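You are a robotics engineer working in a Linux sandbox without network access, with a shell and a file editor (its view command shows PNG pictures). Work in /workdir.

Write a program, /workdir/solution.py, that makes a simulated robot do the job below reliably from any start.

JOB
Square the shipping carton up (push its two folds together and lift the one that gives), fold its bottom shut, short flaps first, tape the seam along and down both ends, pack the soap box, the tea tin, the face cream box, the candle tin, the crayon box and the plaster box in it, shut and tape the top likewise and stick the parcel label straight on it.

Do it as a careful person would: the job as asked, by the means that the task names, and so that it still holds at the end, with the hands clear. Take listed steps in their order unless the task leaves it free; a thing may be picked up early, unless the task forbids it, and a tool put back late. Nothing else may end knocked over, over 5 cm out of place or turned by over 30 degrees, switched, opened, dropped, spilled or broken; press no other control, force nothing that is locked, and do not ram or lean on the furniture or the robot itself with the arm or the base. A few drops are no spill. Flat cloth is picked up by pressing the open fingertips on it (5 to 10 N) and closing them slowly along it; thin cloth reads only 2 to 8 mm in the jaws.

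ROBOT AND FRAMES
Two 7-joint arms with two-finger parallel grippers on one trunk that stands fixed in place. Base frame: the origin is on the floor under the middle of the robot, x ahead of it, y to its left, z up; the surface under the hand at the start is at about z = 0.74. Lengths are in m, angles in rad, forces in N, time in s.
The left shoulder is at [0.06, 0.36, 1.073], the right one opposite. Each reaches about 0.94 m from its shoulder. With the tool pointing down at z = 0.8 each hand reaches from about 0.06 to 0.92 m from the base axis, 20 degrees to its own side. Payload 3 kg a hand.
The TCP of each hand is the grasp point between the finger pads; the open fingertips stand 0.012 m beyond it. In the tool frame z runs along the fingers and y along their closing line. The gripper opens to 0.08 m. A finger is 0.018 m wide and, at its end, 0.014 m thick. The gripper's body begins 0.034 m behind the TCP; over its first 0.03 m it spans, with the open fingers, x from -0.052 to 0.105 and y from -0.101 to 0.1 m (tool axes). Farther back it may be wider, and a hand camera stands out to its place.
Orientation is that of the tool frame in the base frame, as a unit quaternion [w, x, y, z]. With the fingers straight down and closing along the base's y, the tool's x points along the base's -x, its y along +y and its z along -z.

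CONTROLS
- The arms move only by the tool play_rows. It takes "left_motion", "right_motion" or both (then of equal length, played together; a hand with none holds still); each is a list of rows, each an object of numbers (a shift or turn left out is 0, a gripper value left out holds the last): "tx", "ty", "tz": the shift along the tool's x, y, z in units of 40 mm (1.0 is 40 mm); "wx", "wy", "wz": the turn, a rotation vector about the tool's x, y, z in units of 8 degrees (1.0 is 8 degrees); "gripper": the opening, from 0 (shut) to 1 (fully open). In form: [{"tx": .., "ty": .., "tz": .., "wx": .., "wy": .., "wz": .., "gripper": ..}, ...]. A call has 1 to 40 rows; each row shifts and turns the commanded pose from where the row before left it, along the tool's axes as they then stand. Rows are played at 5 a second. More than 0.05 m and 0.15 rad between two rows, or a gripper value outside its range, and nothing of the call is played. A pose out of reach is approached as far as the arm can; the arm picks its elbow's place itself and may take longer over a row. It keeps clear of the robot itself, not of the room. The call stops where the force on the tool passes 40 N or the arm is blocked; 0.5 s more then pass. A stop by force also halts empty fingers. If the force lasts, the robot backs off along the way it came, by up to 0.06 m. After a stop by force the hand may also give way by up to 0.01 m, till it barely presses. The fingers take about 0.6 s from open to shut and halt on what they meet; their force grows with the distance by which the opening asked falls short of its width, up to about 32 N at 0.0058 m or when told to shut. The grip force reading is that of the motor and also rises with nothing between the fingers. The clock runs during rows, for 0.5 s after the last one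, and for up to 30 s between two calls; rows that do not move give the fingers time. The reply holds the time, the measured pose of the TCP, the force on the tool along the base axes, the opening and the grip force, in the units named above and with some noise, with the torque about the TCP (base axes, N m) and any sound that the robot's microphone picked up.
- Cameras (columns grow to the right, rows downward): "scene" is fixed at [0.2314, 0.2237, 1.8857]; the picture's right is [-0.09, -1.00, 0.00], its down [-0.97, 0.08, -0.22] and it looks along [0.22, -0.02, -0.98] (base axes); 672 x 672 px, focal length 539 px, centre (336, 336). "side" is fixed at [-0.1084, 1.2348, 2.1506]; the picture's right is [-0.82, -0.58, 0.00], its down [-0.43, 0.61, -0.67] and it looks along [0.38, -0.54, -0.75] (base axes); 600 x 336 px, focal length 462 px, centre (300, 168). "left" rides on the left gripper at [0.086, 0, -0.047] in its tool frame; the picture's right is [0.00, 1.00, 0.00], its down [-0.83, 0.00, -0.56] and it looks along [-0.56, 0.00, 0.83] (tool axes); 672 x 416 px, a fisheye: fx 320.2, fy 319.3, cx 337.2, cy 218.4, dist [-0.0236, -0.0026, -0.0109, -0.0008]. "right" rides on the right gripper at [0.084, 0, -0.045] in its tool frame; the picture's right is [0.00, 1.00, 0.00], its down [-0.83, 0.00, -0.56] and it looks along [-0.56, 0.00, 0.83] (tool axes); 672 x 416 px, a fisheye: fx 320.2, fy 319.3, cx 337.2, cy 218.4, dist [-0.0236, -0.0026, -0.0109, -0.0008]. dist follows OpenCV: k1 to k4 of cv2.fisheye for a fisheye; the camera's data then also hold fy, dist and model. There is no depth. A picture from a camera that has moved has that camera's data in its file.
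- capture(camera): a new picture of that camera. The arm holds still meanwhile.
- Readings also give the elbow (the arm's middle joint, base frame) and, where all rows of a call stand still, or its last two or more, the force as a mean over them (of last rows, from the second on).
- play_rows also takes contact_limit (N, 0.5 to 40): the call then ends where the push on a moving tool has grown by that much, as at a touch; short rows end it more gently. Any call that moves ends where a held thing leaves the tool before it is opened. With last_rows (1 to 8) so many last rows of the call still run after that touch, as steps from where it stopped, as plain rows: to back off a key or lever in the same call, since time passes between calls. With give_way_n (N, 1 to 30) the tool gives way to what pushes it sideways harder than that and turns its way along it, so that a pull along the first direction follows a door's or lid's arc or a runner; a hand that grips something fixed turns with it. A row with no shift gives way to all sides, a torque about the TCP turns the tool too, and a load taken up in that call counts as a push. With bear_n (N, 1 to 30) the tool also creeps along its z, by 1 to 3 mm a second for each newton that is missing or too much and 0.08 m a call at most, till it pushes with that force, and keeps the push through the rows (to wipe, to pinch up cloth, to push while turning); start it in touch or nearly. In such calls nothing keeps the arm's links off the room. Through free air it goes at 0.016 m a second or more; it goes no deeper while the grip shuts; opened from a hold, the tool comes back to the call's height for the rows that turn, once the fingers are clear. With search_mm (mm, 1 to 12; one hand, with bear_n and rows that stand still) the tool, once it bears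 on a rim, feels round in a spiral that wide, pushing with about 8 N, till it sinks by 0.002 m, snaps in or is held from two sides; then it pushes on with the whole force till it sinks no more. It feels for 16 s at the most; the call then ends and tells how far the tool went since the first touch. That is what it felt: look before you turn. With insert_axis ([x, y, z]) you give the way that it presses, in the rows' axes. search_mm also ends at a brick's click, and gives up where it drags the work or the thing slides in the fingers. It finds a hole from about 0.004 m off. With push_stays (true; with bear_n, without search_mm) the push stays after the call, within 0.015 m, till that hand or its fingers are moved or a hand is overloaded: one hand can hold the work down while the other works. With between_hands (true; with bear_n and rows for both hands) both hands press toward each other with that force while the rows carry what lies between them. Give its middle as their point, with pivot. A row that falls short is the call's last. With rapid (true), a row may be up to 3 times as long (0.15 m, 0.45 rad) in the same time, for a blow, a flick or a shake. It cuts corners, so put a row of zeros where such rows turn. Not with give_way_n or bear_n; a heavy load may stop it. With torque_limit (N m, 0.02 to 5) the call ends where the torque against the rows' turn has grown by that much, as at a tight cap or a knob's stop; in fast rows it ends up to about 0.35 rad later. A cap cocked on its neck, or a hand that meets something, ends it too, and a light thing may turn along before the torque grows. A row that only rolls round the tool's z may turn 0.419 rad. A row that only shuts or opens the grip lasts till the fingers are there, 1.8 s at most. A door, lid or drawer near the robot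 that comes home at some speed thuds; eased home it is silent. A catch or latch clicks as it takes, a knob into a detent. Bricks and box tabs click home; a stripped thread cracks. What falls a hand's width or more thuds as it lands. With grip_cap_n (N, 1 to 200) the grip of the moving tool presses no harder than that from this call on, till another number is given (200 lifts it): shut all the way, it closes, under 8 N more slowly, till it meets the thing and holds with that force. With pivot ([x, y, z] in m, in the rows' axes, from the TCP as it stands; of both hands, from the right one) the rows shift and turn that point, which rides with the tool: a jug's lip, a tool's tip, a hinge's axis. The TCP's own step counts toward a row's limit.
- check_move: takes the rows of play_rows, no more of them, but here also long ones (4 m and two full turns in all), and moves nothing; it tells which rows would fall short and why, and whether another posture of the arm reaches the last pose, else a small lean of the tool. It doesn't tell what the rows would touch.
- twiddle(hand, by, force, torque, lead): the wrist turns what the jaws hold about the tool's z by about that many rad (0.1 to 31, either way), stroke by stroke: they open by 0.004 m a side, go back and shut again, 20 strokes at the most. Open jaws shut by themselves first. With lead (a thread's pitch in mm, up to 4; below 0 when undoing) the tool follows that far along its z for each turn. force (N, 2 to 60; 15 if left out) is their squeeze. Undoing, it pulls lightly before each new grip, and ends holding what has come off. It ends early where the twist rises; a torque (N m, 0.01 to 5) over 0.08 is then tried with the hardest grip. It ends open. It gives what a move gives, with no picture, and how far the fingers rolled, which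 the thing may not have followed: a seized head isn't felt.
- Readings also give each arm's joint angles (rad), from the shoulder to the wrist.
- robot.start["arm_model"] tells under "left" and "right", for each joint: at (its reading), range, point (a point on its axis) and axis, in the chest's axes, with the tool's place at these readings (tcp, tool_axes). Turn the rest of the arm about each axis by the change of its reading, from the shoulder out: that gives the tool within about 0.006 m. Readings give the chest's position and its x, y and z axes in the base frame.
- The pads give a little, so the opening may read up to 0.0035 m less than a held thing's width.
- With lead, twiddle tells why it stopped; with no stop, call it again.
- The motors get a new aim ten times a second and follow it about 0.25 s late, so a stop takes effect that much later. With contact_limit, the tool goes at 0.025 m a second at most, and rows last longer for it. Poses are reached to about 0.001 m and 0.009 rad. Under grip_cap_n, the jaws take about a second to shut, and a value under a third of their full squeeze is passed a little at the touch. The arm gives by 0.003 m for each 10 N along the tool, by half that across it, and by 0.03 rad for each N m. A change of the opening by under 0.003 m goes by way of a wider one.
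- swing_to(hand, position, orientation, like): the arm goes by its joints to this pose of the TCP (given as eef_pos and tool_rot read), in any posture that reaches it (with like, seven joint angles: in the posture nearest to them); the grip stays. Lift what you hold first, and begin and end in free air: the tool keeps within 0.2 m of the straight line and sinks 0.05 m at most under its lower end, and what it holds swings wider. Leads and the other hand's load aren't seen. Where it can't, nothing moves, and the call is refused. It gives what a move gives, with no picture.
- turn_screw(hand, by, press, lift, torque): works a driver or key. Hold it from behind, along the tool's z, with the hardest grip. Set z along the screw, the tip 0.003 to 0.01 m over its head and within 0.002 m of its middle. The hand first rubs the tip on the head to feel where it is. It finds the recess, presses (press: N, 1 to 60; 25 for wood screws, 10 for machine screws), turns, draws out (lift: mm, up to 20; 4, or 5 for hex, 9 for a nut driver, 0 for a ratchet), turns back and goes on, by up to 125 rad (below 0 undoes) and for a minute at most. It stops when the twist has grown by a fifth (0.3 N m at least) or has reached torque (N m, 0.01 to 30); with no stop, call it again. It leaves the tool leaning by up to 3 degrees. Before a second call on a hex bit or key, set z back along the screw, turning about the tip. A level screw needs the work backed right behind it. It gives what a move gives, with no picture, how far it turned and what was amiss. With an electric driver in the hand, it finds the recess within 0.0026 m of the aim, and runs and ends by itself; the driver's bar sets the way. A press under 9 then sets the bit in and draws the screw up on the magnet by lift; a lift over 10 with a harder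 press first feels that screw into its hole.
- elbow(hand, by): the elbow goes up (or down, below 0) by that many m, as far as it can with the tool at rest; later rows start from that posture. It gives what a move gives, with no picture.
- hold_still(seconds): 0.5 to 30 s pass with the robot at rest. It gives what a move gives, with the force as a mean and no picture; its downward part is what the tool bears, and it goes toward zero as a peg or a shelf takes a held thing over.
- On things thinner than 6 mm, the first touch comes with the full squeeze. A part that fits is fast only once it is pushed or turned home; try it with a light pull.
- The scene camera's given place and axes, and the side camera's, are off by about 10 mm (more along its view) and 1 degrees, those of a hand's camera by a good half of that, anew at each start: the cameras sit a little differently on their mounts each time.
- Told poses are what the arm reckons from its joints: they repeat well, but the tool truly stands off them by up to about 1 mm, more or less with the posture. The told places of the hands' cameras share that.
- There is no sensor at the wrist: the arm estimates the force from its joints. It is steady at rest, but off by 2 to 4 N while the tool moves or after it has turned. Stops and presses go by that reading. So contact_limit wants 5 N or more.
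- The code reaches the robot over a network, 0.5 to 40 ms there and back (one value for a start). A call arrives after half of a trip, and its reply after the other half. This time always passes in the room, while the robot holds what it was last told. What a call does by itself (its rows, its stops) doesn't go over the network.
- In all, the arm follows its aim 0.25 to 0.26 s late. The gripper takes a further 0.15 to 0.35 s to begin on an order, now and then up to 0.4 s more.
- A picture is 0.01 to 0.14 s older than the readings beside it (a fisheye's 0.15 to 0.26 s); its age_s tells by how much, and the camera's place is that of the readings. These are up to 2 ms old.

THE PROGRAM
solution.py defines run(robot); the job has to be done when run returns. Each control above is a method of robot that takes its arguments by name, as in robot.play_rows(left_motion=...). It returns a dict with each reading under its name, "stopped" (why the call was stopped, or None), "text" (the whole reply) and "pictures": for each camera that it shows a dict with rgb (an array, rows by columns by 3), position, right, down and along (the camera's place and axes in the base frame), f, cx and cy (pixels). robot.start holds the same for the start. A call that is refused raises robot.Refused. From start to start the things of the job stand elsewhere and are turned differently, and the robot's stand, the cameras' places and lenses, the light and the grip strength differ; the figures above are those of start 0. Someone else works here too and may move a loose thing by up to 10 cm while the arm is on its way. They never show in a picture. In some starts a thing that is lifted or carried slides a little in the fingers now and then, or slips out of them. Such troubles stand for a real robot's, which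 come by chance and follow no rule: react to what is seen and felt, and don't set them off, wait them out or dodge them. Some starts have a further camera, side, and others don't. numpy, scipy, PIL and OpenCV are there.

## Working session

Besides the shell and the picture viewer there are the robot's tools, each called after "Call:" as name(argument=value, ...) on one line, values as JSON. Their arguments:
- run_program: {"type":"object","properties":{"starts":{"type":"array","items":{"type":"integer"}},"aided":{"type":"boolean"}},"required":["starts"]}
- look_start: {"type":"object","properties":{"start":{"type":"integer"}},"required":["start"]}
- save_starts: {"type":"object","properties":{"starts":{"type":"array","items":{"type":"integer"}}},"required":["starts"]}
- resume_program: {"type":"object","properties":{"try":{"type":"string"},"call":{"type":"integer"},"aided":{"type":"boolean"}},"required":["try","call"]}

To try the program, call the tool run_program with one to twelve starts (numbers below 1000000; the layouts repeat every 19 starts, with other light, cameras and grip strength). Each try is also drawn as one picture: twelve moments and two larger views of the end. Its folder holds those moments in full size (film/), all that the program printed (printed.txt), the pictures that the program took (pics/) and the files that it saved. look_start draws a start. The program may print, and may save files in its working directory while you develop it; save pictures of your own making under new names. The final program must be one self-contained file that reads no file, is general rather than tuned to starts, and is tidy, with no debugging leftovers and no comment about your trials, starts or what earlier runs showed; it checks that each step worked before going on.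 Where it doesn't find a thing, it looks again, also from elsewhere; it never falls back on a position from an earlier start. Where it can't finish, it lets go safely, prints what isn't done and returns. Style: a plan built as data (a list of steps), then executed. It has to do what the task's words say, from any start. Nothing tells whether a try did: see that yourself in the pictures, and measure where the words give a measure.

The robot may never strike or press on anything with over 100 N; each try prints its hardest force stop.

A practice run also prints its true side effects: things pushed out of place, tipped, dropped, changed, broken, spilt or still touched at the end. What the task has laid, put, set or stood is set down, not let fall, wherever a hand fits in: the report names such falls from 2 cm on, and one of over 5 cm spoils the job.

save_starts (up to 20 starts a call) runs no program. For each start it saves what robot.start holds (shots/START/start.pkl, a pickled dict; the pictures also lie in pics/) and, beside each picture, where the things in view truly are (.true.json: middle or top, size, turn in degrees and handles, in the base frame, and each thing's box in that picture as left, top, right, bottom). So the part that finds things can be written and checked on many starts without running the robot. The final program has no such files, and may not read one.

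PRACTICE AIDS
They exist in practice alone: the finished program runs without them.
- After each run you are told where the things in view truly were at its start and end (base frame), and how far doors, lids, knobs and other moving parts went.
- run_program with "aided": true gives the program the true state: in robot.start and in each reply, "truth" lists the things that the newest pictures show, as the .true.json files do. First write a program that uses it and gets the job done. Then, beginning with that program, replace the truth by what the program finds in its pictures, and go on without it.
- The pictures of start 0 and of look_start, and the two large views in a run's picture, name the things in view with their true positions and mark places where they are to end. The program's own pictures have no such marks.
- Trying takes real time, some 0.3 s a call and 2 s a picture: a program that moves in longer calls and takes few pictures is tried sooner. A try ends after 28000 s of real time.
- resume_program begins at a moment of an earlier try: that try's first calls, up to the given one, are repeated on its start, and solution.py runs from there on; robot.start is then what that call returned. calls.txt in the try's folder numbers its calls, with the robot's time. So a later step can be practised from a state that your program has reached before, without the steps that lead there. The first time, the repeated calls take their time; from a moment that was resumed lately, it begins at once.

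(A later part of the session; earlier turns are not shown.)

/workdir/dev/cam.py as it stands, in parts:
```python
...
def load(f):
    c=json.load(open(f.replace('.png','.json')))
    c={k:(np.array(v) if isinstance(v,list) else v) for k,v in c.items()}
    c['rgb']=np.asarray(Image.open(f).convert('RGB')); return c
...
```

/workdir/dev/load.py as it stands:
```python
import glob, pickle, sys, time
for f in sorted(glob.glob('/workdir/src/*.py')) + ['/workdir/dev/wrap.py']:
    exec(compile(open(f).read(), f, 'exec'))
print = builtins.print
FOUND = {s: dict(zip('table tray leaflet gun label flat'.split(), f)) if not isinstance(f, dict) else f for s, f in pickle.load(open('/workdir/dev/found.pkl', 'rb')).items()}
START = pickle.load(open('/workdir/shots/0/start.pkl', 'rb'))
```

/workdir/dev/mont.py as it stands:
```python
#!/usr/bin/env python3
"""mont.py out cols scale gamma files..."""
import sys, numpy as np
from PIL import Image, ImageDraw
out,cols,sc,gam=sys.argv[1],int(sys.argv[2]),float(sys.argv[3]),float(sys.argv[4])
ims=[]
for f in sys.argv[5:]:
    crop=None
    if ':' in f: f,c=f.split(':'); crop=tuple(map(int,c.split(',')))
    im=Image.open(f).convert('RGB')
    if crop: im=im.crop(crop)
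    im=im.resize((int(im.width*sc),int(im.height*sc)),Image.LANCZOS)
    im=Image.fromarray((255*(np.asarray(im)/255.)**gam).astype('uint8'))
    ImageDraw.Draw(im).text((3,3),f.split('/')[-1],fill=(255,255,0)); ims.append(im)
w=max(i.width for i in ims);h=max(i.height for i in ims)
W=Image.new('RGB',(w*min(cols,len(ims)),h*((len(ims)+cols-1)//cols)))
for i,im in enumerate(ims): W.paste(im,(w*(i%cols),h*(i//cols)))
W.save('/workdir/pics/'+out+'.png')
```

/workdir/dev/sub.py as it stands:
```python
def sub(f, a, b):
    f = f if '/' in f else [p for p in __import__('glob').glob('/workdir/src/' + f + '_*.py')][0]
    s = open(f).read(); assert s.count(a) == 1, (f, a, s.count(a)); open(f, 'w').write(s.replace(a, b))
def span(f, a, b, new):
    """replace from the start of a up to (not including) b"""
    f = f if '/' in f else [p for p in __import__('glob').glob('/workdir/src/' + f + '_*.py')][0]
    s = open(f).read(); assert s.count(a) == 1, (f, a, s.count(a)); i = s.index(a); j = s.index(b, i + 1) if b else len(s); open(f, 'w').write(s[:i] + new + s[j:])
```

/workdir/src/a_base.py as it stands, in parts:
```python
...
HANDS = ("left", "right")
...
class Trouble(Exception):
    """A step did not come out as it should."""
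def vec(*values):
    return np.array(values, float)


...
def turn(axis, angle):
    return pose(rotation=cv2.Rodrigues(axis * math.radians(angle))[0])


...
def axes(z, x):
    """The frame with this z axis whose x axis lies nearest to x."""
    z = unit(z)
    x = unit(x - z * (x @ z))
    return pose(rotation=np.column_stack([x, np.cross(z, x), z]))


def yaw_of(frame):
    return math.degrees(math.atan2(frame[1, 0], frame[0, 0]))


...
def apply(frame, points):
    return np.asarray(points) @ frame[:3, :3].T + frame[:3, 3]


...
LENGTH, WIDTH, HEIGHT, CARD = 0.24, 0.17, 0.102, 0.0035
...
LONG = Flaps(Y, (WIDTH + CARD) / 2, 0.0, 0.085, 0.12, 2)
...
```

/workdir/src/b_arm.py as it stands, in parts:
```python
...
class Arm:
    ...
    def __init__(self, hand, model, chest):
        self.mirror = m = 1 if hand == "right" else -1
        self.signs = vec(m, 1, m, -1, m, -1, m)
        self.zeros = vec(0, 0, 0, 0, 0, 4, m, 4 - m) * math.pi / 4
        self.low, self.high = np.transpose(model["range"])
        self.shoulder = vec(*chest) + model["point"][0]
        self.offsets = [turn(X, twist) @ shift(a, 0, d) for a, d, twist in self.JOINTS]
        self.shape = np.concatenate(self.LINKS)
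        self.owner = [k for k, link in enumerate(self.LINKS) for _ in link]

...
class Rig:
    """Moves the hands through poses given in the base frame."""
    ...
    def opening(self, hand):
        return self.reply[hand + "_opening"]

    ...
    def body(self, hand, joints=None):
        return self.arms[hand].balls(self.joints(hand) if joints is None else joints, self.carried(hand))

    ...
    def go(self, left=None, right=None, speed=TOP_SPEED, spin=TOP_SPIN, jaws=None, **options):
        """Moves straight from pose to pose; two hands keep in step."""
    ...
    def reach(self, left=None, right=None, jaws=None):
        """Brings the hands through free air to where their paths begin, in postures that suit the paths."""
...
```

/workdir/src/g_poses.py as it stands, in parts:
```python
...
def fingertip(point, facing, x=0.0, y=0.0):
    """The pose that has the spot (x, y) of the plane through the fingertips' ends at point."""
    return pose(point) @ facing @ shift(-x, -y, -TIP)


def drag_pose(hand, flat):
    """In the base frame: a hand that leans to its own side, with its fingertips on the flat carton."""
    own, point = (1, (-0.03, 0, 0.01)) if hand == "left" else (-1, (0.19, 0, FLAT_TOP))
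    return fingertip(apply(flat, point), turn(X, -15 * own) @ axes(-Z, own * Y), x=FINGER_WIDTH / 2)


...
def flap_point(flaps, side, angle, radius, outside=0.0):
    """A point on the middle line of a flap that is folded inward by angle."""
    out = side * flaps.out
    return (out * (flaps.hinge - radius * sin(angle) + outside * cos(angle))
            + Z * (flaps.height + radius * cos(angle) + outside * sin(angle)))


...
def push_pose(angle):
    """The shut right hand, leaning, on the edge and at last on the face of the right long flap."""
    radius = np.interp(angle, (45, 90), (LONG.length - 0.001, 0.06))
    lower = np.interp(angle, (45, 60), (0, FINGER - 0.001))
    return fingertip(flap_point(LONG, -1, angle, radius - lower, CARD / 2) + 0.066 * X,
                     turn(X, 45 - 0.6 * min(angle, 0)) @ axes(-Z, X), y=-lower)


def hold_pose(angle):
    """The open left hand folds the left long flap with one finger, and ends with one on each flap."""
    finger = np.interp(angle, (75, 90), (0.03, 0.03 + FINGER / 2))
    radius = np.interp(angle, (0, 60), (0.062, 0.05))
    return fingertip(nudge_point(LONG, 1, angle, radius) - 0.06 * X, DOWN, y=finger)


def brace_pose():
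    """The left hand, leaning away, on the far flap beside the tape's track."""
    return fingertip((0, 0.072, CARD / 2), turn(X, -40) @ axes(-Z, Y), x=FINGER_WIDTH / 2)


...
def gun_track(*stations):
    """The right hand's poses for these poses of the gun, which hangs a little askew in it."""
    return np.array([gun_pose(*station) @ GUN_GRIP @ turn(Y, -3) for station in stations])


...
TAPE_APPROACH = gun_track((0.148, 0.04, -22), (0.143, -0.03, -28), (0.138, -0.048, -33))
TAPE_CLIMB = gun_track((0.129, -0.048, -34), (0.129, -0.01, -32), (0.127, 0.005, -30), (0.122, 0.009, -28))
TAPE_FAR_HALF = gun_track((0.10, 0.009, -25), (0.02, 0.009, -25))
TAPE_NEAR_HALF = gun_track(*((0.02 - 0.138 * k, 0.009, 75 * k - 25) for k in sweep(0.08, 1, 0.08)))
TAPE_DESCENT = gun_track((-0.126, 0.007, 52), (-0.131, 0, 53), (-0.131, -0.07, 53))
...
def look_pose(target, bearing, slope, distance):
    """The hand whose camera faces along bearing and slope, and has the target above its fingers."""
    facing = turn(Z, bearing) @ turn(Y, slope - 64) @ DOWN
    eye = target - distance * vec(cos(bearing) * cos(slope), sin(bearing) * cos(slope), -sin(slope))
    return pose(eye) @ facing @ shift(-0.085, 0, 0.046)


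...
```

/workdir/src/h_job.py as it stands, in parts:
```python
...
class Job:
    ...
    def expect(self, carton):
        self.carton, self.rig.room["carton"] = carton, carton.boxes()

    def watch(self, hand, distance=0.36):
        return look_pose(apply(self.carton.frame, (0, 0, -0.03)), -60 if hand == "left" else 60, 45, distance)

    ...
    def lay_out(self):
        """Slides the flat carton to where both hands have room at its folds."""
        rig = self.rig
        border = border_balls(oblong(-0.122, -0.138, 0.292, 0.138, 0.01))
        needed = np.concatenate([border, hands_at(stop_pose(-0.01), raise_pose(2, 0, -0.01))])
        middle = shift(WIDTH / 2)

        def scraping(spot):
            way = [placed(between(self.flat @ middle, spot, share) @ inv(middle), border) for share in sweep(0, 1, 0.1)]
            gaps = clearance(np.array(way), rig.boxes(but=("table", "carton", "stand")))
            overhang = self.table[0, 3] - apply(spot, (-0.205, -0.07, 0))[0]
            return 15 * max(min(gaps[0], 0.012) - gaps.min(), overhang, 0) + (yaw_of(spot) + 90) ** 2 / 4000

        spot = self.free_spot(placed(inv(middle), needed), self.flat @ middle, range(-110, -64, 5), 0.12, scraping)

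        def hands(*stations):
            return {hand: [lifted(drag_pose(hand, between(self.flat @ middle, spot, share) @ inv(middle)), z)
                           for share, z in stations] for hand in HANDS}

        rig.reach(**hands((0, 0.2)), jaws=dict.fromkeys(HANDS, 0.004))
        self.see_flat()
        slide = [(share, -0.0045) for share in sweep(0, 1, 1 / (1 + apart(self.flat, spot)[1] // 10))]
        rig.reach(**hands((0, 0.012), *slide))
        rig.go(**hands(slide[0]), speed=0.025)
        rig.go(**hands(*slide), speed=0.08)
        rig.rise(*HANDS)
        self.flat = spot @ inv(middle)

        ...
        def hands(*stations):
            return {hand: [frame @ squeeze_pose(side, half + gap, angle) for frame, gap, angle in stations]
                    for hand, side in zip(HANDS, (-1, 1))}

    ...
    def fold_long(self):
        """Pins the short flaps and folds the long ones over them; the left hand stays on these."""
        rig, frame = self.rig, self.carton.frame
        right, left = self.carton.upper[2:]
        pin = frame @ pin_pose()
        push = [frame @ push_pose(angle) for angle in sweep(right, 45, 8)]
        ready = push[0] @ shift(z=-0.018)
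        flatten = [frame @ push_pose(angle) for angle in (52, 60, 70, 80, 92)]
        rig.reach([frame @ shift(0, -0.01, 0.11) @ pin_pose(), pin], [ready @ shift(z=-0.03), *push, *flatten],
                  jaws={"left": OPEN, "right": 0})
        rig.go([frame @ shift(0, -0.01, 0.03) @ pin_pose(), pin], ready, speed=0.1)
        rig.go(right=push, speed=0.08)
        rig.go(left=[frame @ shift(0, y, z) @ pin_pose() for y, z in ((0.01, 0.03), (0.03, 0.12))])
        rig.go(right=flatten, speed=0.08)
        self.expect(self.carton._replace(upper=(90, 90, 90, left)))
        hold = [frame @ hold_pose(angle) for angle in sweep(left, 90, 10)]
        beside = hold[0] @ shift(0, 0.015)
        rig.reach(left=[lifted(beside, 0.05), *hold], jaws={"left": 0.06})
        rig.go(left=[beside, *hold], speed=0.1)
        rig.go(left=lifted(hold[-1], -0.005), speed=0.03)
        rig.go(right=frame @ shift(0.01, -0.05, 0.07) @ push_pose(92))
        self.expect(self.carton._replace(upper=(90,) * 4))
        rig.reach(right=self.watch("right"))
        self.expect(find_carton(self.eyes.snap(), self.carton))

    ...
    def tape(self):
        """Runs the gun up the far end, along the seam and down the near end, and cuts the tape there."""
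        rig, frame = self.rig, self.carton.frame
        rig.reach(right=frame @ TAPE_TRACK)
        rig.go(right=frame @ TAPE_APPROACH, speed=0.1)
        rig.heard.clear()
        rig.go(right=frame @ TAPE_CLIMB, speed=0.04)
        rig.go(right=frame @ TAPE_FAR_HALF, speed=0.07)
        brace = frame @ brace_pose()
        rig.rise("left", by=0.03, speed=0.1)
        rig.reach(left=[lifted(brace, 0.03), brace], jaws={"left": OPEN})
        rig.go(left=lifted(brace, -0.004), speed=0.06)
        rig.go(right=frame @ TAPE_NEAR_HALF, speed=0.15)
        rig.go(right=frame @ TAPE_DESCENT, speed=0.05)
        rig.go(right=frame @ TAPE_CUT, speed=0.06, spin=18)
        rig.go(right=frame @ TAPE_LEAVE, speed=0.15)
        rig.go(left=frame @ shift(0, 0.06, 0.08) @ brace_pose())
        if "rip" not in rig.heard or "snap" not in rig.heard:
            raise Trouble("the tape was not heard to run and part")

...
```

View /workdir/pics/a.png

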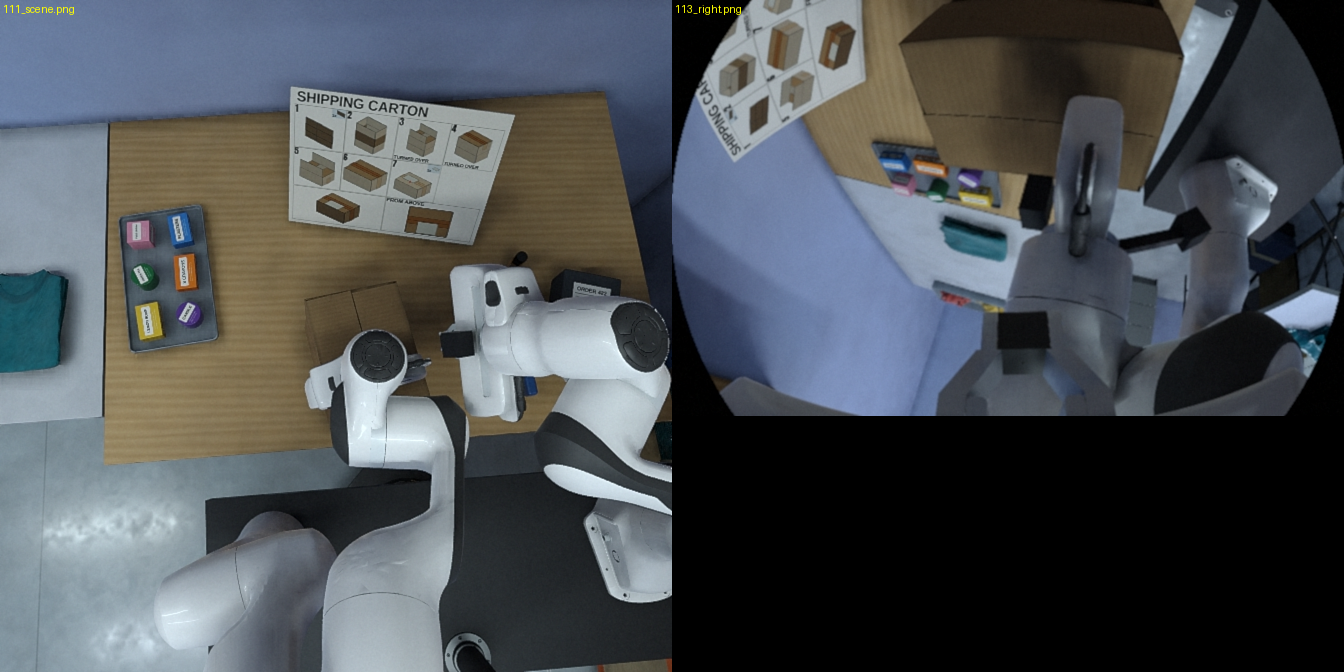

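```bash
cd /workdir; python3 - <<'EOF'
exec(open('dev/sub.py').read())
sub('b', '''        self.shape = np.concatenate(self.LINKS)
''', '''        self.shape = np.concatenate([link * (vec(1, 1, m, 1) if k % 2 else vec(1, m, 1, 1))
                                     for k, link in enumerate(self.LINKS)])
''')
EOF
cat > /tmp/w/t.py <<'EOF'
import sys, json; exec(open('/workdir/dev/load.py').read())
ims = []
for n in (0, 12):
    s = pickle.load(open(f'/workdir/shots/{n}/start.pkl', 'rb'))
    class R: start = s
    rig = Rig(R)
    for cam in ('scene', 'side'):
        if cam not in s['pictures'] or (n and cam == 'side'): continue
        p = s['pictures'][cam]; k = 1 if cam == 'scene' else 2; im = cv2.resize(p['rgb'][..., ::-1].copy(), None, fx=k, fy=k)
        for h in HANDS:
            for b in rig.body(h)[0]:
                d = b[:3] - p['position']; z = d @ p['along']; cv2.circle(im, (int(k * (p['cx'] + p['f'] * (d @ p['right']) / z)), int(k * (p['cy'] + p['f'] * (d @ p['down']) / z))), int(k * p['f'] * b[3] / z), (0, 0, 255), 1)
        ims.append(im[:, :672] if k == 1 else im[:, 400:1100])
cv2.imwrite('/workdir/pics/a.png', np.hstack(ims))
EOF
python3 /tmp/w/t.py
```

```text
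(no output)
```

View /workdir/pics/a.png

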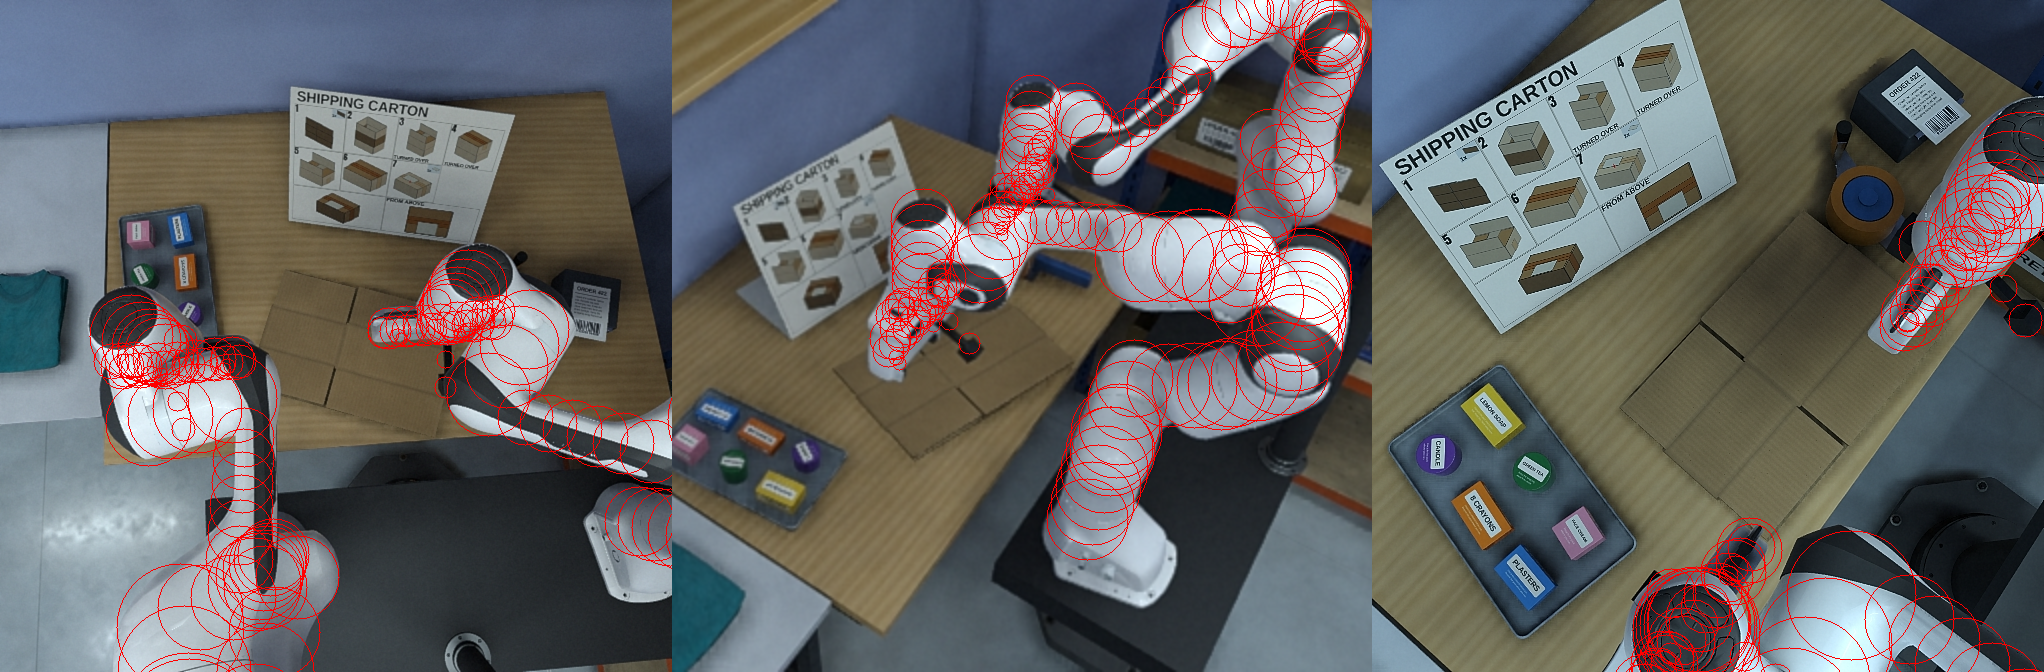

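```bash
cd /workdir; python3 - <<'EOF'
exec(open('dev/sub.py').read())
span('g', '    radius = np.interp(angle, (45, 90), (LONG.length - 0.001, 0.06))', '\n\ndef hold_pose', '''    lower = -0.005 if angle <= 45 else 0.012
    return fingertip(flap_point(LONG, -1, angle, 0.079 - lower, CARD / 2) + 0.066 * X,
                     turn(X, 45 - 0.6 * min(angle, 0)) @ axes(-Z, X), y=lower)
''')
sub('g', '(-0.03, 0, 0.01))', '(-0.03, 0, 0.011))')
sub('h', '(share, -0.0045)', '(share, -0.004)')
sub('h', 'rig.go(**hands(*slide), speed=0.08)', 'rig.go(**hands(*slide), speed=0.05)')
span('g', 'TAPE_CLIMB =', 'TAPE_NEAR_HALF =', '''TAPE_CLIMB = gun_track((0.129, -0.048, -34), (0.130, -0.03, -30), (0.130, 0.008, -15), (0.124, 0.014, -12),
                       (0.114, 0.013, -12))
TAPE_FAR_HALF = gun_track((0.10, 0.009, -14), (0.02, 0.009, -25))
''')
sub('h', '''        rig.reach(right=self.watch("right"))
        self.expect(find_carton''', '''        rig.reach(right=look_pose(apply(frame, (0.03, 0, -0.02)), yaw_of(frame) + 85, 42, 0.36))
        self.expect(find_carton''')
EOF
timeout 580 dev/dryall 0 1 2 3 4 6 7 8 9 10 12 17 18
```

```text
0 6 fold the bottom's long flaps t=23 swings=0 cpu=0.3 {'arms': (-0.01, 'r7-7', 266)}  (0.3967,0.1784,0.9280,11.0)
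0 22 fold the top's long flaps t=29 swings=1 cpu=1.8 {'arms': (-0.01, 'r7-7', 266)}  (0.3967,0.1784,0.8455,11.0)
0 26 stick the label on t=53 swings=1 cpu=1.3 {'arms': (-0.02, 'l4-7', 400, 57)}  (0.3967,0.1784,0.8455,11.0)
0 total t=542 swings=16 calls=305 edge 0.25 work (0.3967,0.1784,0.7400,11.0)
2 6 fold the bottom's long flaps t=22 swings=0 cpu=0.2 {'arms': (-0.01, 'r7-7', 266)}  (0.5616,0.0044,0.9280,-11.0)
2 22 fold the top's long flaps t=33 swings=3 cpu=1.1 {'arms': (-0.01, 'r7-7', 266)}  (0.5616,0.0044,0.8455,-11.0)
2 total t=509 swings=11 calls=292 edge 0.4 work (0.5616,0.0044,0.7400,-11.0)
4 6 fold the bottom's long flaps t=26 swings=1 cpu=0.5 {'arms': (-0.01, 'r7-7', 266)}  (0.5671,0.0221,0.9280,-10.0)
4 22 fold the top's long flaps t=32 swings=2 cpu=0.7 {'arms': (-0.01, 'r7-7', 266)}  (0.5671,0.0221,0.8455,-10.0)
4 total t=513 swings=10 calls=291 edge 0.45 work (0.5671,0.0221,0.7400,-10.0)
7 1 make room round the flat carton t=10 swings=0 cpu=0.7 {'r gun': (-0.009, 7, 120)}  (0.4606,0.1670,0.7400,-85.0)
7 6 fold the bottom's long flaps t=34 swings=1 cpu=1.1 {'arms': (-0.01, 'r7-7', 266)}  (0.4155,0.1480,0.9280,8.0)
7 22 fold the top's long flaps t=32 swings=2 cpu=0.7 {'arms': (-0.01, 'r7-7', 266)}  (0.4155,0.1480,0.8455,8.0)
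7 total t=548 swings=18 calls=308 edge 0.35 work (0.4155,0.1480,0.7400,8.0)
9 6 fold the bottom's long flaps t=22 swings=0 cpu=0.2 {'arms': (-0.01, 'r7-7', 266)}  (0.3870,0.1843,0.9280,12.0)
9 22 fold the top's long flaps t=34 swings=2 cpu=1.2 {'arms': (-0.01, 'r7-7', 266)}  (0.3870,0.1843,0.8455,12.0)
9 26 stick the label on t=43 swings=3 cpu=1.1 {'arms': (-0.003, 'l4-7', 399)}  (0.3870,0.1843,0.8455,12.0)
9 total t=537 swings=18 calls=307 edge 0.3 work (0.3870,0.1843,0.7400,12.0)
12 6 fold the bottom's long flaps t=27 swings=1 cpu=0.6 {'arms': (-0.01, 'r7-7', 266)}  (0.5090,0.0890,0.9280,-2.0)
12 22 fold the top's long flaps t=28 swings=1 cpu=1.4 {'arms': (-0.01, 'r7-7', 266)}  (0.5090,0.0890,0.8455,-2.0)
12 26 stick the label on t=45 swings=1 cpu=1.2 {'arms': (-0.006, 'r7-4', 397)}  (0.5090,0.0890,0.8455,-2.0)
12 total t=515 swings=11 calls=296 edge 0.4 work (0.5090,0.0890,0.7400,-2.0)
18 1 make room round the flat carton t=17 swings=1 cpu=2.2 {'arms': (-0.02, 'l5-4', 119)}  (0.4280,0.2759,0.7400,-75.0)
18 2 square the carton up t=29 swings=2 cpu=2.6 {'l miss': (-0.091, '', 143)} TROUBLE an arm fell short of its aim @[143] (0.4280,0.2759,0.7400,-75.0)
18 total t=61 swings=3 calls=31 edge 0.26 work (0.3870,0.1842,0.7400,12.0)
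1 6 fold the bottom's long flaps t=29 swings=0 cpu=0.8 {'arms': (-0.01, 'r7-7', 266)}  (0.3679,0.1955,0.9280,14.0)
1 22 fold the top's long flaps t=17 swings=2 cpu=1.9 {'arms': (-0.01, 'r7-7', 266), 'l miss': (-0.062, '', 270)} TROUBLE an arm fell short of its aim @[270] (0.3679,0.1955,0.8455,14.0)
1 total t=438 swings=17 calls=255 edge 0.25 work (0.3679,0.1955,0.7400,14.0)
3 6 fold the bottom's long flaps t=22 swings=0 cpu=0.2 {'arms': (-0.01, 'r7-7', 266)}  (0.5670,0.0222,0.9280,-10.0)
3 22 fold the top's long flaps t=29 swings=1 cpu=0.8 {'arms': (-0.01, 'r7-7', 266)}  (0.5670,0.0222,0.8455,-10.0)
3 26 stick the label on t=46 swings=3 cpu=1.5 {'arms': (-0.02, 'r7-4', 397)}  (0.5670,0.0222,0.8455,-10.0)
3 total t=512 swings=10 calls=293 edge 0.45 work (0.5670,0.0222,0.7400,-10.0)
6 3 turn its bottom up t=20 swings=1 cpu=1.1 {'r rack': (-0.006, 3, 183, 164)}  (0.4500,0.1502,0.9280,90.0)
6 6 fold the bottom's long flaps t=29 swings=2 cpu=1.1 {'arms': (-0.01, 'r7-7', 266), 'l stand': (-0.014, 3, 270)}  (0.4242,0.1602,0.9280,8.0)
6 22 fold the top's long flaps t=32 swings=2 cpu=0.8 {'arms': (-0.01, 'r7-7', 266)}  (0.4242,0.1602,0.8455,8.0)
6 total t=536 swings=21 calls=308 edge 0.3 work (0.4242,0.1602,0.7400,8.0)
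8 6 fold the bottom's long flaps t=26 swings=0 cpu=0.8 {'arms': (-0.01, 'r7-7', 266)}  (0.4422,0.1470,0.9280,6.0)
8 22 fold the top's long flaps t=32 swings=2 cpu=0.7 {'arms': (-0.01, 'r7-7', 266)}  (0.4422,0.1470,0.8455,6.0)
8 total t=511 swings=12 calls=299 edge 0.35 work (0.4422,0.1470,0.7400,6.0)
10 6 fold the bottom's long flaps t=22 swings=0 cpu=0.5 {'arms': (-0.01, 'r7-7', 266)}  (0.4504,0.1218,0.9280,4.0)
10 7 take the tape gun t=8 swings=0 cpu=0.0 {'r feeder': (-0.006, 7, 287)}  (0.4504,0.1218,0.9280,4.0)
10 9 put the tape gun back t=11 swings=0 cpu=0.1 {'r feeder': (-0.005, 7, 318)}  (0.4504,0.1218,0.9280,4.0)
10 22 fold the top's long flaps t=32 swings=2 cpu=0.8 {'arms': (-0.01, 'r7-7', 266)}  (0.4504,0.1218,0.8455,4.0)
10 23 take the tape gun t=10 swings=1 cpu=0.4 {'r feeder': (-0.006, 7, 287)}  (0.4504,0.1218,0.8455,4.0)
10 24 tape the top t=34 swings=2 cpu=1.0 {'r leaflet': (-0.003, 7, 297)}  (0.4504,0.1218,0.8455,4.0)
10 25 put the tape gun back t=11 swings=0 cpu=0.1 {'r feeder': (-0.005, 7, 318)}  (0.4504,0.1218,0.8455,4.0)
10 total t=509 swings=13 calls=294 edge 0.35 work (0.4504,0.1218,0.7400,4.0)
17 2 square the carton up t=33 swings=0 cpu=0.2 {'l tray': (-0.003, 7, 137)}  (0.5510,0.0925,0.8285,-90.0)
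17 6 fold the bottom's long flaps t=26 swings=1 cpu=0.5 {'arms': (-0.01, 'r7-7', 266)}  (0.5670,0.0223,0.9280,-10.0)
17 22 fold the top's long flaps t=32 swings=2 cpu=0.8 {'arms': (-0.01, 'r7-7', 266)}  (0.5670,0.0223,0.8455,-10.0)
17 total t=515 swings=10 calls=292 edge 0.45 work (0.5670,0.0223,0.7400,-10.0)
```

```bash
cd /workdir; python3 - <<'EOF'
exec(open('dev/sub.py').read())
sub('g', '0.066 * X', '0.078 * X')
sub('h', '''        brace = frame @ brace_pose()
''', '''        if rig.opening("right") > 0.0245:
            raise Trouble("the tape gun has caught on the carton")
        brace = frame @ brace_pose()
''')
EOF
./build dev/wrap.py dev/aid.py dev/exe.py
```

```text
1639 solution.py
```

Call:
run_program(starts=[12,3,0], aided=true)

```text
start 12: the program ran to its end; ended at 202 s after 119 calls; force stops 0; side effects: tape gun is still touched; picture: runs/038_start12/film.png
truly, at the start (base frame, m): shipping carton middle [0.573, 0.151, 0.742], turned -93.0 degrees; soap box middle [0.839, 0.378, 0.758], turned 170.0 degrees; shipping carton inside top [0.529, 0.153, 0.828], turned -93.0 degrees; tea tin middle [0.741, 0.399, 0.765], turned -173.0 degrees; face cream box middle [0.643, 0.421, 0.765], turned 163.0 degrees; candle tin middle [0.857, 0.461, 0.761], turned 132.0 degrees; crayon box middle [0.76, 0.483, 0.754], turned 165.0 degrees; plaster box middle [0.662, 0.505, 0.757], turned 171.0 degrees; parcel label middle [0.641, -0.369, 0.815], turned -101.0 degrees; shipping carton back bottom flap middle [0.47, -0.013, 0.752], turned to 0.0 degrees (shut 90.0, open 0.0); shipping carton back wall middle [0.563, -0.019, 0.752], turned to 178.0 degrees (shut 90.0, open 0.0); shipping carton left bottom flap middle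 [0.485, 0.191, 0.749], turned to 0.0 degrees (shut 90.0, open 0.0); shipping carton left wall middle [0.575, 0.186, 0.749], turned to 2.0 degrees (shut 90.0, open 0.0); shipping carton back top flap middle [0.657, -0.024, 0.752], turned to 0.0 degrees (shut 90.0, open 0.0); shipping carton front bottom flap middle [0.48, 0.156, 0.742], turned to 0.0 degrees (shut 90.0, open 0.0); blue tape gun middle [0.586, -0.202, 0.769], turned -9.0 degrees
truly, at the end (base frame, m): shipping carton middle [0.502, 0.16, 0.876], turned -173.0 degrees; soap box middle [0.839, 0.378, 0.758], turned 170.0 degrees; shipping carton inside top [0.513, 0.074, 0.921], turned -173.0 degrees; tea tin middle [0.741, 0.399, 0.765], turned -173.0 degrees; face cream box middle [0.643, 0.421, 0.765], turned 163.0 degrees; candle tin middle [0.857, 0.461, 0.761], turned 132.0 degrees; crayon box middle [0.76, 0.483, 0.754], turned 165.0 degrees; plaster box middle [0.662, 0.505, 0.757], turned 171.0 degrees; parcel label middle [0.641, -0.369, 0.815], turned -101.0 degrees; blue tape gun middle [0.323, 0.047, 1.116], turned 1.0 degrees; shipping carton front bottom flap middle [0.507, 0.117, 0.927], turned to 90.3 degrees (shut 90.0, open 0.0); shipping carton left bottom flap middle [0.588, 0.085, 0.923], turned to 90.0 degrees (shut 90.0, open 0.0); shipping carton right bottom flap middle [0.432, 0.062, 0.923], turned to 90.0 degrees (shut 90.0, open 0.0); shipping carton back bottom flap middle [0.512, 0.03, 0.927], turned to 90.1 degrees (shut 90.0, open 0.0); shipping carton right wall middle [0.389, 0.058, 0.876], turned to 87.9 degrees (shut 90.0, open 0.0); shipping carton left wall middle [0.631, 0.089, 0.876], turned to 87.9 degrees (shut 90.0, open 0.0)
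truly, parts that move: shipping carton back bottom flap turns from 90 (shut) to 0 (open) degrees: 0 at the start, -1.2 to 90.3 on the way, 90.1 at the end; shipping carton back wall turns from 90 (shut) to 0 (open) degrees: 178 at the start, 45 to 178 on the way, 92.1 at the end; shipping carton left bottom flap turns from 90 (shut) to 0 (open) degrees: 0 at the start, 0 to 127.7 on the way, 90 at the end; shipping carton left wall turns from 90 (shut) to 0 (open) degrees: 2 at the start, 2 to 135.1 on the way, 87.9 at the end; shipping carton back top flap turns from 90 (shut) to 0 (open) degrees: 0 at the start, 0 to 1.4 on the way, 1.4 at the end; shipping carton front bottom flap turns from 90 (shut) to 0 (open) degrees: 0 at the start, -2.4 to 90.3 on the way, 90.3 at the end; shipping carton front top flap turns from 90 (shut) to 0 (open) degrees: 0 at the start, 0 to 0.1 on the way, 0.1 at the end; shipping carton right wall turns from 90 (shut) to 0 (open) degrees: 2 at the start, 2 to 88.9 on the way, 87.9 at the end
failed at 8 tape the bottom       ~~~~~~~~~~~^^^^^^^^^^^^^^^^^^^^^^
  File "solution.py", line 1407, in tape
    raise Trouble("the tape was not heard to run and part")
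<run_path>.Trouble: the tape was not heard to run and part

start 3: the program ran to its end; ended at 187 s after 113 calls; force stops 0; side effects: tape gun is still touched; picture: runs/038_start3/film.png
truly, at the start (base frame, m): shipping carton middle [0.599, 0.059, 0.742], turned -82.0 degrees; soap box middle [0.561, 0.328, 0.758], turned 59.0 degrees; shipping carton inside top [0.555, 0.053, 0.828], turned -82.0 degrees; tea tin middle [0.617, 0.41, 0.765], turned 76.0 degrees; face cream box middle [0.674, 0.493, 0.765], turned 52.0 degrees; candle tin middle [0.632, 0.279, 0.761], turned 21.0 degrees; crayon box middle [0.688, 0.362, 0.754], turned 54.0 degrees; plaster box middle [0.745, 0.445, 0.757], turned 60.0 degrees; parcel label middle [0.691, -0.48, 0.815], turned -80.0 degrees; shipping carton back bottom flap middle [0.53, -0.123, 0.752], turned to 0.0 degrees (shut 90.0, open 0.0); shipping carton front bottom flap middle [0.506, 0.046, 0.742], turned to 0.0 degrees (shut 90.0, open 0.0); shipping carton right bottom flap middle [0.539, -0.157, 0.745], turned to -0.0 degrees (shut 90.0, open 0.0); shipping carton left bottom flap middle [0.505, 0.081, 0.749], turned to 0.0 degrees (shut 90.0, open 0.0); shipping carton back wall middle [0.623, -0.109, 0.752], turned to 178.0 degrees (shut 90.0, open 0.0); shipping carton right wall middle [0.628, -0.144, 0.745], turned to 2.0 degrees (shut 90.0, open 0.0); shipping carton left wall middle [0.594, 0.094, 0.749], turned to 2.0 degrees (shut 90.0, open 0.0)
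truly, at the end (base frame, m): shipping carton middle [0.586, 0.096, 0.876], turned 174.0 degrees; soap box middle [0.561, 0.328, 0.758], turned 59.0 degrees; shipping carton inside top [0.577, 0.01, 0.921], turned 174.0 degrees; tea tin middle [0.617, 0.41, 0.765], turned 76.0 degrees; face cream box middle [0.674, 0.493, 0.765], turned 52.0 degrees; candle tin middle [0.632, 0.279, 0.761], turned 21.0 degrees; crayon box middle [0.688, 0.362, 0.754], turned 54.0 degrees; plaster box middle [0.745, 0.445, 0.757], turned 60.0 degrees; parcel label middle [0.691, -0.48, 0.815], turned -80.0 degrees; blue tape gun middle [0.388, 0.031, 1.118], turned -11.0 degrees; shipping carton front bottom flap middle [0.581, 0.053, 0.927], turned to 90.2 degrees (shut 90.0, open 0.0); shipping carton left bottom flap middle [0.652, 0.003, 0.923], turned to 90.0 degrees (shut 90.0, open 0.0); shipping carton right bottom flap middle [0.495, 0.017, 0.923], turned to 90.0 degrees (shut 90.0, open 0.0); shipping carton back bottom flap middle [0.566, -0.033, 0.927], turned to 90.0 degrees (shut 90.0, open 0.0); shipping carton right wall middle [0.452, 0.023, 0.876], turned to 87.7 degrees (shut 90.0, open 0.0); shipping carton left wall middle [0.695, -0.003, 0.876], turned to 87.7 degrees (shut 90.0, open 0.0)
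truly, parts that move: shipping carton back bottom flap turns from 90 (shut) to 0 (open) degrees: 0 at the start, -1.4 to 90 on the way, 90 at the end; shipping carton front bottom flap turns from 90 (shut) to 0 (open) degrees: 0 at the start, -1.6 to 90.3 on the way, 90.2 at the end; shipping carton right bottom flap turns from 90 (shut) to 0 (open) degrees: -0 at the start, -0 to 126.3 on the way, 90 at the end; shipping carton left bottom flap turns from 90 (shut) to 0 (open) degrees: 0 at the start, 0 to 126.8 on the way, 90 at the end; shipping carton back wall turns from 90 (shut) to 0 (open) degrees: 178 at the start, 45 to 178 on the way, 92.3 at the end; shipping carton right wall turns from 90 (shut) to 0 (open) degrees: 2 at the start, 2 to 135 on the way, 87.7 at the end; shipping carton left wall turns from 90 (shut) to 0 (open) degrees: 2 at the start, 2 to 135 on the way, 87.7 at the end; shipping carton left top flap turns from 90 (shut) to 0 (open) degrees: 0 at the start, 0 to 0 on the way, -0 at the end
failed at 8 tape the bottom       ~~~~~~~~~~~^^^^^^^^^^^^^^^^^^^^^^
  File "solution.py", line 1407, in tape
    raise Trouble("the tape was not heard to run and part")
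<run_path>.Trouble: the tape was not heard to run and part

start 0: the program ran to its end; ended at 165 s after 105 calls; force stops 1, the hardest at 40 N; side effects: parcel back bottom is still touched; parcel front bottom is still touched; parcel label is still touched; picture: runs/038_start0/film.png
truly, at the start (base frame, m): soap box middle [0.54, 0.597, 0.758], turned 8.0 degrees; shipping carton inside top [0.435, 0.255, 0.828], turned -110.0 degrees; tea tin middle [0.64, 0.606, 0.765], turned 25.0 degrees; face cream box middle [0.739, 0.616, 0.765], turned 1.0 degrees; candle tin middle [0.548, 0.511, 0.761], turned -30.0 degrees; crayon box middle [0.648, 0.521, 0.754], turned 3.0 degrees; plaster box middle [0.747, 0.53, 0.757], turned 9.0 degrees; parcel label middle [0.479, -0.321, 0.815], turned -106.0 degrees; shipping carton back wall middle [0.419, 0.08, 0.752], turned to 178.0 degrees (shut 90.0, open 0.0); shipping carton back bottom flap middle [0.331, 0.111, 0.752], turned to 0.0 degrees (shut 90.0, open 0.0); shipping carton back top flap middle [0.508, 0.048, 0.752], turned to 0.0 degrees (shut 90.0, open 0.0); shipping carton left bottom flap middle [0.404, 0.303, 0.749], turned to 0.0 degrees (shut 90.0, open 0.0); blue tape gun middle [0.472, -0.166, 0.769], turned 3.0 degrees; shipping carton front bottom flap middle [0.388, 0.271, 0.742], turned to 0.0 degrees (shut 90.0, open 0.0); shipping carton front top flap middle [0.565, 0.208, 0.742], turned to 0.0 degrees (shut 90.0, open 0.0); shipping carton left wall middle [0.488, 0.273, 0.749], turned to 2.0 degrees (shut 90.0, open 0.0)
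truly, at the end (base frame, m): shipping carton middle [0.374, 0.244, 0.876], turned -160.0 degrees; soap box middle [0.54, 0.597, 0.758], turned 8.0 degrees; shipping carton inside top [0.404, 0.163, 0.921], turned -160.0 degrees; tea tin middle [0.64, 0.606, 0.765], turned 25.0 degrees; face cream box middle [0.739, 0.616, 0.765], turned 1.0 degrees; candle tin middle [0.548, 0.511, 0.761], turned -30.0 degrees; crayon box middle [0.648, 0.521, 0.754], turned 3.0 degrees; plaster box middle [0.747, 0.53, 0.757], turned 9.0 degrees; parcel label middle [0.479, -0.321, 0.815], turned -106.0 degrees; shipping carton right bottom flap middle [0.329, 0.133, 0.923], turned to 89.7 degrees (shut 90.0, open 0.0); shipping carton front bottom flap middle [0.389, 0.203, 0.93], turned to 85.7 degrees (shut 90.0, open 0.0); blue tape gun middle [0.472, -0.166, 0.769], turned 3.0 degrees; shipping carton back bottom flap middle [0.415, 0.12, 0.928], turned to 88.2 degrees (shut 90.0, open 0.0); shipping carton right wall middle [0.288, 0.119, 0.876], turned to 88.1 degrees (shut 90.0, open 0.0); shipping carton left bottom flap middle [0.475, 0.19, 0.923], turned to 89.6 degrees (shut 90.0, open 0.0); shipping carton back wall middle [0.43, 0.079, 0.876], turned to 91.9 degrees (shut 90.0, open 0.0)
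truly, parts that move: shipping carton back wall turns from 90 (shut) to 0 (open) degrees: 178 at the start, 45 to 178 on the way, 91.9 at the end; shipping carton back bottom flap turns from 90 (shut) to 0 (open) degrees: 0 at the start, -1.4 to 90.3 on the way, 88.2 at the end; shipping carton back top flap turns from 90 (shut) to 0 (open) degrees: 0 at the start, 0 to 0 on the way, 0 at the end; shipping carton left bottom flap turns from 90 (shut) to 0 (open) degrees: 0 at the start, 0 to 128 on the way, 89.6 at the end; shipping carton front bottom flap turns from 90 (shut) to 0 (open) degrees: 0 at the start, -2.8 to 90.3 on the way, 85.7 at the end; shipping carton front top flap turns from 90 (shut) to 0 (open) degrees: 0 at the start, 0 to 0.2 on the way, 0.2 at the end; shipping carton left wall turns from 90 (shut) to 0 (open) degrees: 2 at the start, 2 to 135 on the way, 88.1 at the end; shipping carton right wall turns from 90 (shut) to 0 (open) degrees: 2 at the start, 2 to 89 on the way, 88.1 at the end
failed at 7 take the tape gun short of its aim")
<run_path>.Trouble: stopped in row 3 (right hand): the force on the tool passed its limit at 40 N (the readings are from after the stop); the commanded pose is now the measured one
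```

```bash
cd /workdir; dev/lg 038_start12 6 8 | grep -v 'File\|raise\|Trace\|try:' | grep -v '^ #\(9[6-9]\|10[0-4]\) ' | sed 's/ lbf=90//; s/ rbf=90//; s/ lw=88//'; dev/lg 038_start3 8 8 | grep '#' | sed 's/ lbf=90//; s/ rbf=90//; s/ lw=88//'; dev/lg 038_start0 7 7 | grep '#\|GUN'; python3 dev/mont.py a 3 1 1 $(ls runs/038_start12/pics/*scene.png | tail -1):200,200,672,616 $(ls runs/038_start12/pics/*left.png | tail -1) $(ls runs/038_start0/pics/*right.png | tail -1)
```

```text
--- 038_start12
== 6 fold the bottom's long flaps (call 80,cpu 15,03:16:51)
 #81 play26 t=136.2 R(.581,-.056,1.049) F(2,6,-0) o0 | bbf=-1 btf=1 fbf=-1 lbf=70 rbf=70 C[.518,.171,.876] 177/90 
 #82 swin t=140.7 L(.509,.064,1.050) F(-6,-0,-3) o80 | bbf=-1 fbf=-1 lbf=70 rbf=70 C[.518,.171,.876] 177/90 
 #83 play1 t=141.4 L(.509,.064,1.050) F(-6,-0,-3) o80 | bbf=-1 fbf=-1 lbf=70 rbf=70 C[.518,.171,.876] 177/90 
 #84 play6 t=143.1 L(.510,.074,.941) F(-6,-1,0) o80 R(.582,-.035,1.029) F(3,5,-2) o0 | bbf=-1 fbf=-2 C[.518,.175,.876] 177/90 
 #85 play8 t=145.2 R(.587,.040,.996) F(4,6,4) o0 | bbf=38 fbf=-2 C[.515,.181,.876] 178/90 
 #86 play3 t=146.4 L(.511,.105,1.060) F(-5,-0,-4) o80 | bbf=38 fbf=-1 lbf=84 rbf=89 C[.515,.181,.876] 178/90 
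 #87 play5 t=147.9 R(.587,.062,.946) F(2,6,4) o0 | bbf=90 fbf=-1 C[.515,.177,.876] 178/90 
 #88 play12 t=150.8 L(.454,.162,1.051) F(1,-1,0) o60 | bbf=90 fbf=-1 C[.515,.177,.876] 178/90 
 #89 play14 t=154.1 L(.451,.088,.944) F(0,5,7) o61 | bbf=90 fbf=84 C[.501,.16,.876] -173/90 
 #90 play1 t=154.9 L(.451,.087,.941) F(1,5,10) o61 | bbf=90 fbf=90 C[.501,.16,.876] -173/90 
 #91 play2 t=155.9 R(.594,.011,1.014) F(2,6,-3) o0 | bbf=90 fbf=90 C[.501,.158,.876] -173/90 
 #92 swin t=160.1 R(.516,-.087,1.137) F(3,4,-2) o0 | bbf=90 fbf=90 C[.501,.158,.876] -173/90 
 #93 play1 t=160.8 R(.516,-.087,1.137) F(3,5,-2) o0 | bbf=90 fbf=90 C[.501,.158,.876] -173/90 
CARTON guess (.5100,.0845,.9270,-3.1) tilt [0. 0.] skew 2.2 [90 90 90 90] [0. 0. 0. 0.]
 truth (.5082,.0717,.9269,7.0) tilt [0. 0.] skew 2.2 [90. 90. 90. 90.] [-0. 0. 0. 0.]
== 7 take the tape gun (call 96,cpu 16,03:17:38)
GUN guess (.4909,-.2040,.7690,-8.5) truth (.4910,-.2050,.7690,-9.0)
== 8 tape the bottom (call 104,cpu 16,03:17:58)
 #105 play22 t=177.1 R(.756,.118,1.136) F(-5,-3,-3) o22 | bbf=90 fbf=90 C[.501,.158,.876] -173/90 
 #106 play8 t=179.2 R(.775,.121,1.026) F(-4,-1,-2) o22 | bbf=90 fbf=90 C[.501,.158,.876] -173/90 
 #107 play20 t=183.7 R(.691,.111,1.125) F(-1,-1,-2) o22 | bbf=90 fbf=90 C[.501,.158,.876] -173/90 heard: rip,rip 
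 #108 play5 t=185.2 R(.636,.105,1.101) F(-1,-2,3) o22 | bbf=90 fbf=90 C[.501,.158,.876] -173/90 heard: rip 
 #109 play2 t=186.1 L(.450,.087,.965) F(1,-1,-0) o60 | bbf=90 fbf=90 C[.501,.158,.876] -173/90 
 #110 play11 t=188.9 L(.500,.144,.974) F(1,-1,-1) o80 | bbf=90 fbf=90 C[.501,.158,.876] -173/90 
 #111 play3 t=190.0 L(.500,.144,.944) F(-0,2,10) o80 | bbf=90 fbf=90 C[.501,.158,.876] -173/90 
 #112 play21 t=194.8 R(.261,.058,1.089) F(-4,1,5) o22 | bbf=90 fbf=90 C[.501,.158,.876] -173/90 heard: rip,rip,rip,rip 
 #113 play11 t=197.5 R(.241,.055,1.001) F(-4,2,-5) o22 | bbf=90 fbf=90 C[.501,.158,.876] -173/90 
 #114 play6 t=199.2 R(.283,.061,1.036) F(-13,-0,1) o22 | bbf=90 fbf=90 C[.503,.159,.876] -173/90 
 #115 play5 t=200.8 R(.285,.060,1.158) F(-1,1,-6) o22 | bbf=90 fbf=90 C[.502,.159,.876] -173/90 
 #116 play3 t=201.9 L(.493,.204,1.024) F(1,-1,-1) o80 | bbf=90 fbf=90 C[.502,.16,.876] -173/90 
<run_path>.Trouble: the tape was not heard to run and part
 #99 play18 t=161.6 R(.824,-.006,1.136) F(-0,4,-1) o22 | bbf=90 fbf=90 C[.586,.094,.876] 173/90 
 #100 play8 t=163.7 R(.844,-.008,1.025) F(-2,5,-2) o22 | bbf=90 fbf=90 C[.586,.094,.876] 173/90 
 #101 play20 t=168.2 R(.759,.001,1.125) F(-1,4,-2) o22 | bbf=90 fbf=90 C[.585,.094,.876] 173/90 heard: rip,rip 
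 #102 play5 t=169.8 R(.705,.009,1.101) F(-2,5,3) o22 | bbf=90 fbf=90 C[.585,.094,.876] 173/90 heard: rip 
 #103 play2 t=170.7 L(.514,.028,.966) F(-0,-1,-0) o60 | bbf=90 fbf=90 C[.586,.094,.876] 173/90 
 #104 play12 t=173.6 L(.581,.080,.974) F(-9,3,6) o80 | bbf=90 fbf=90 C[.586,.095,.876] 173/90 
 #105 play3 t=174.8 L(.581,.081,.943) F(-11,4,19) o79 | bbf=90 fbf=90 C[.586,.095,.876] 173/90 
 #106 play21 t=179.5 R(.329,.054,1.089) F(-2,1,5) o22 | bbf=90 fbf=90 C[.586,.095,.876] 173/90 heard: rip,rip,rip 
 #107 play11 t=182.2 R(.308,.056,1.002) F(-3,1,-2) o22 | bbf=90 fbf=90 C[.586,.095,.876] 173/90 heard: rip 
 #108 play6 t=183.9 R(.351,.051,1.038) F(-12,3,5) o22 | bbf=90 fbf=90 C[.588,.095,.876] 174/90 
 #109 play5 t=185.5 R(.352,.050,1.159) F(-2,4,-3) o22 | bbf=90 fbf=90 C[.587,.095,.876] 174/90 
 #110 play3 t=186.7 L(.588,.140,1.023) F(-9,3,6) o80 | bbf=90 fbf=90 C[.586,.096,.876] 174/90 
 #98 play12 t=161.1 R(.449,-.184,.923) F(2,0,-2) o45 | bbf=90 fbf=90 lbf=90 rbf=90 C[.374,.244,.876] -160/90 
GUN guess (.3796,-.1874,.7690,2.8) truth (.3800,-.1880,.7690,3.0)
 #101 play3 t=163.4 R(.420,-.185,.824) F(-0,-2,-2) o45 | bbf=90 fbf=90 lbf=90 rbf=90 C[.374,.244,.876] -160/90 
 #102 play3 t=164.6 R(.420,-.185,.780) F(-1,-1,-1) o45 | bbf=88 fbf=86 lbf=90 rbf=90 C[.374,.244,.876] -160/90 STOP stopped in row 3 (right hand): the force on the tool passed its limit at 40 N
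```

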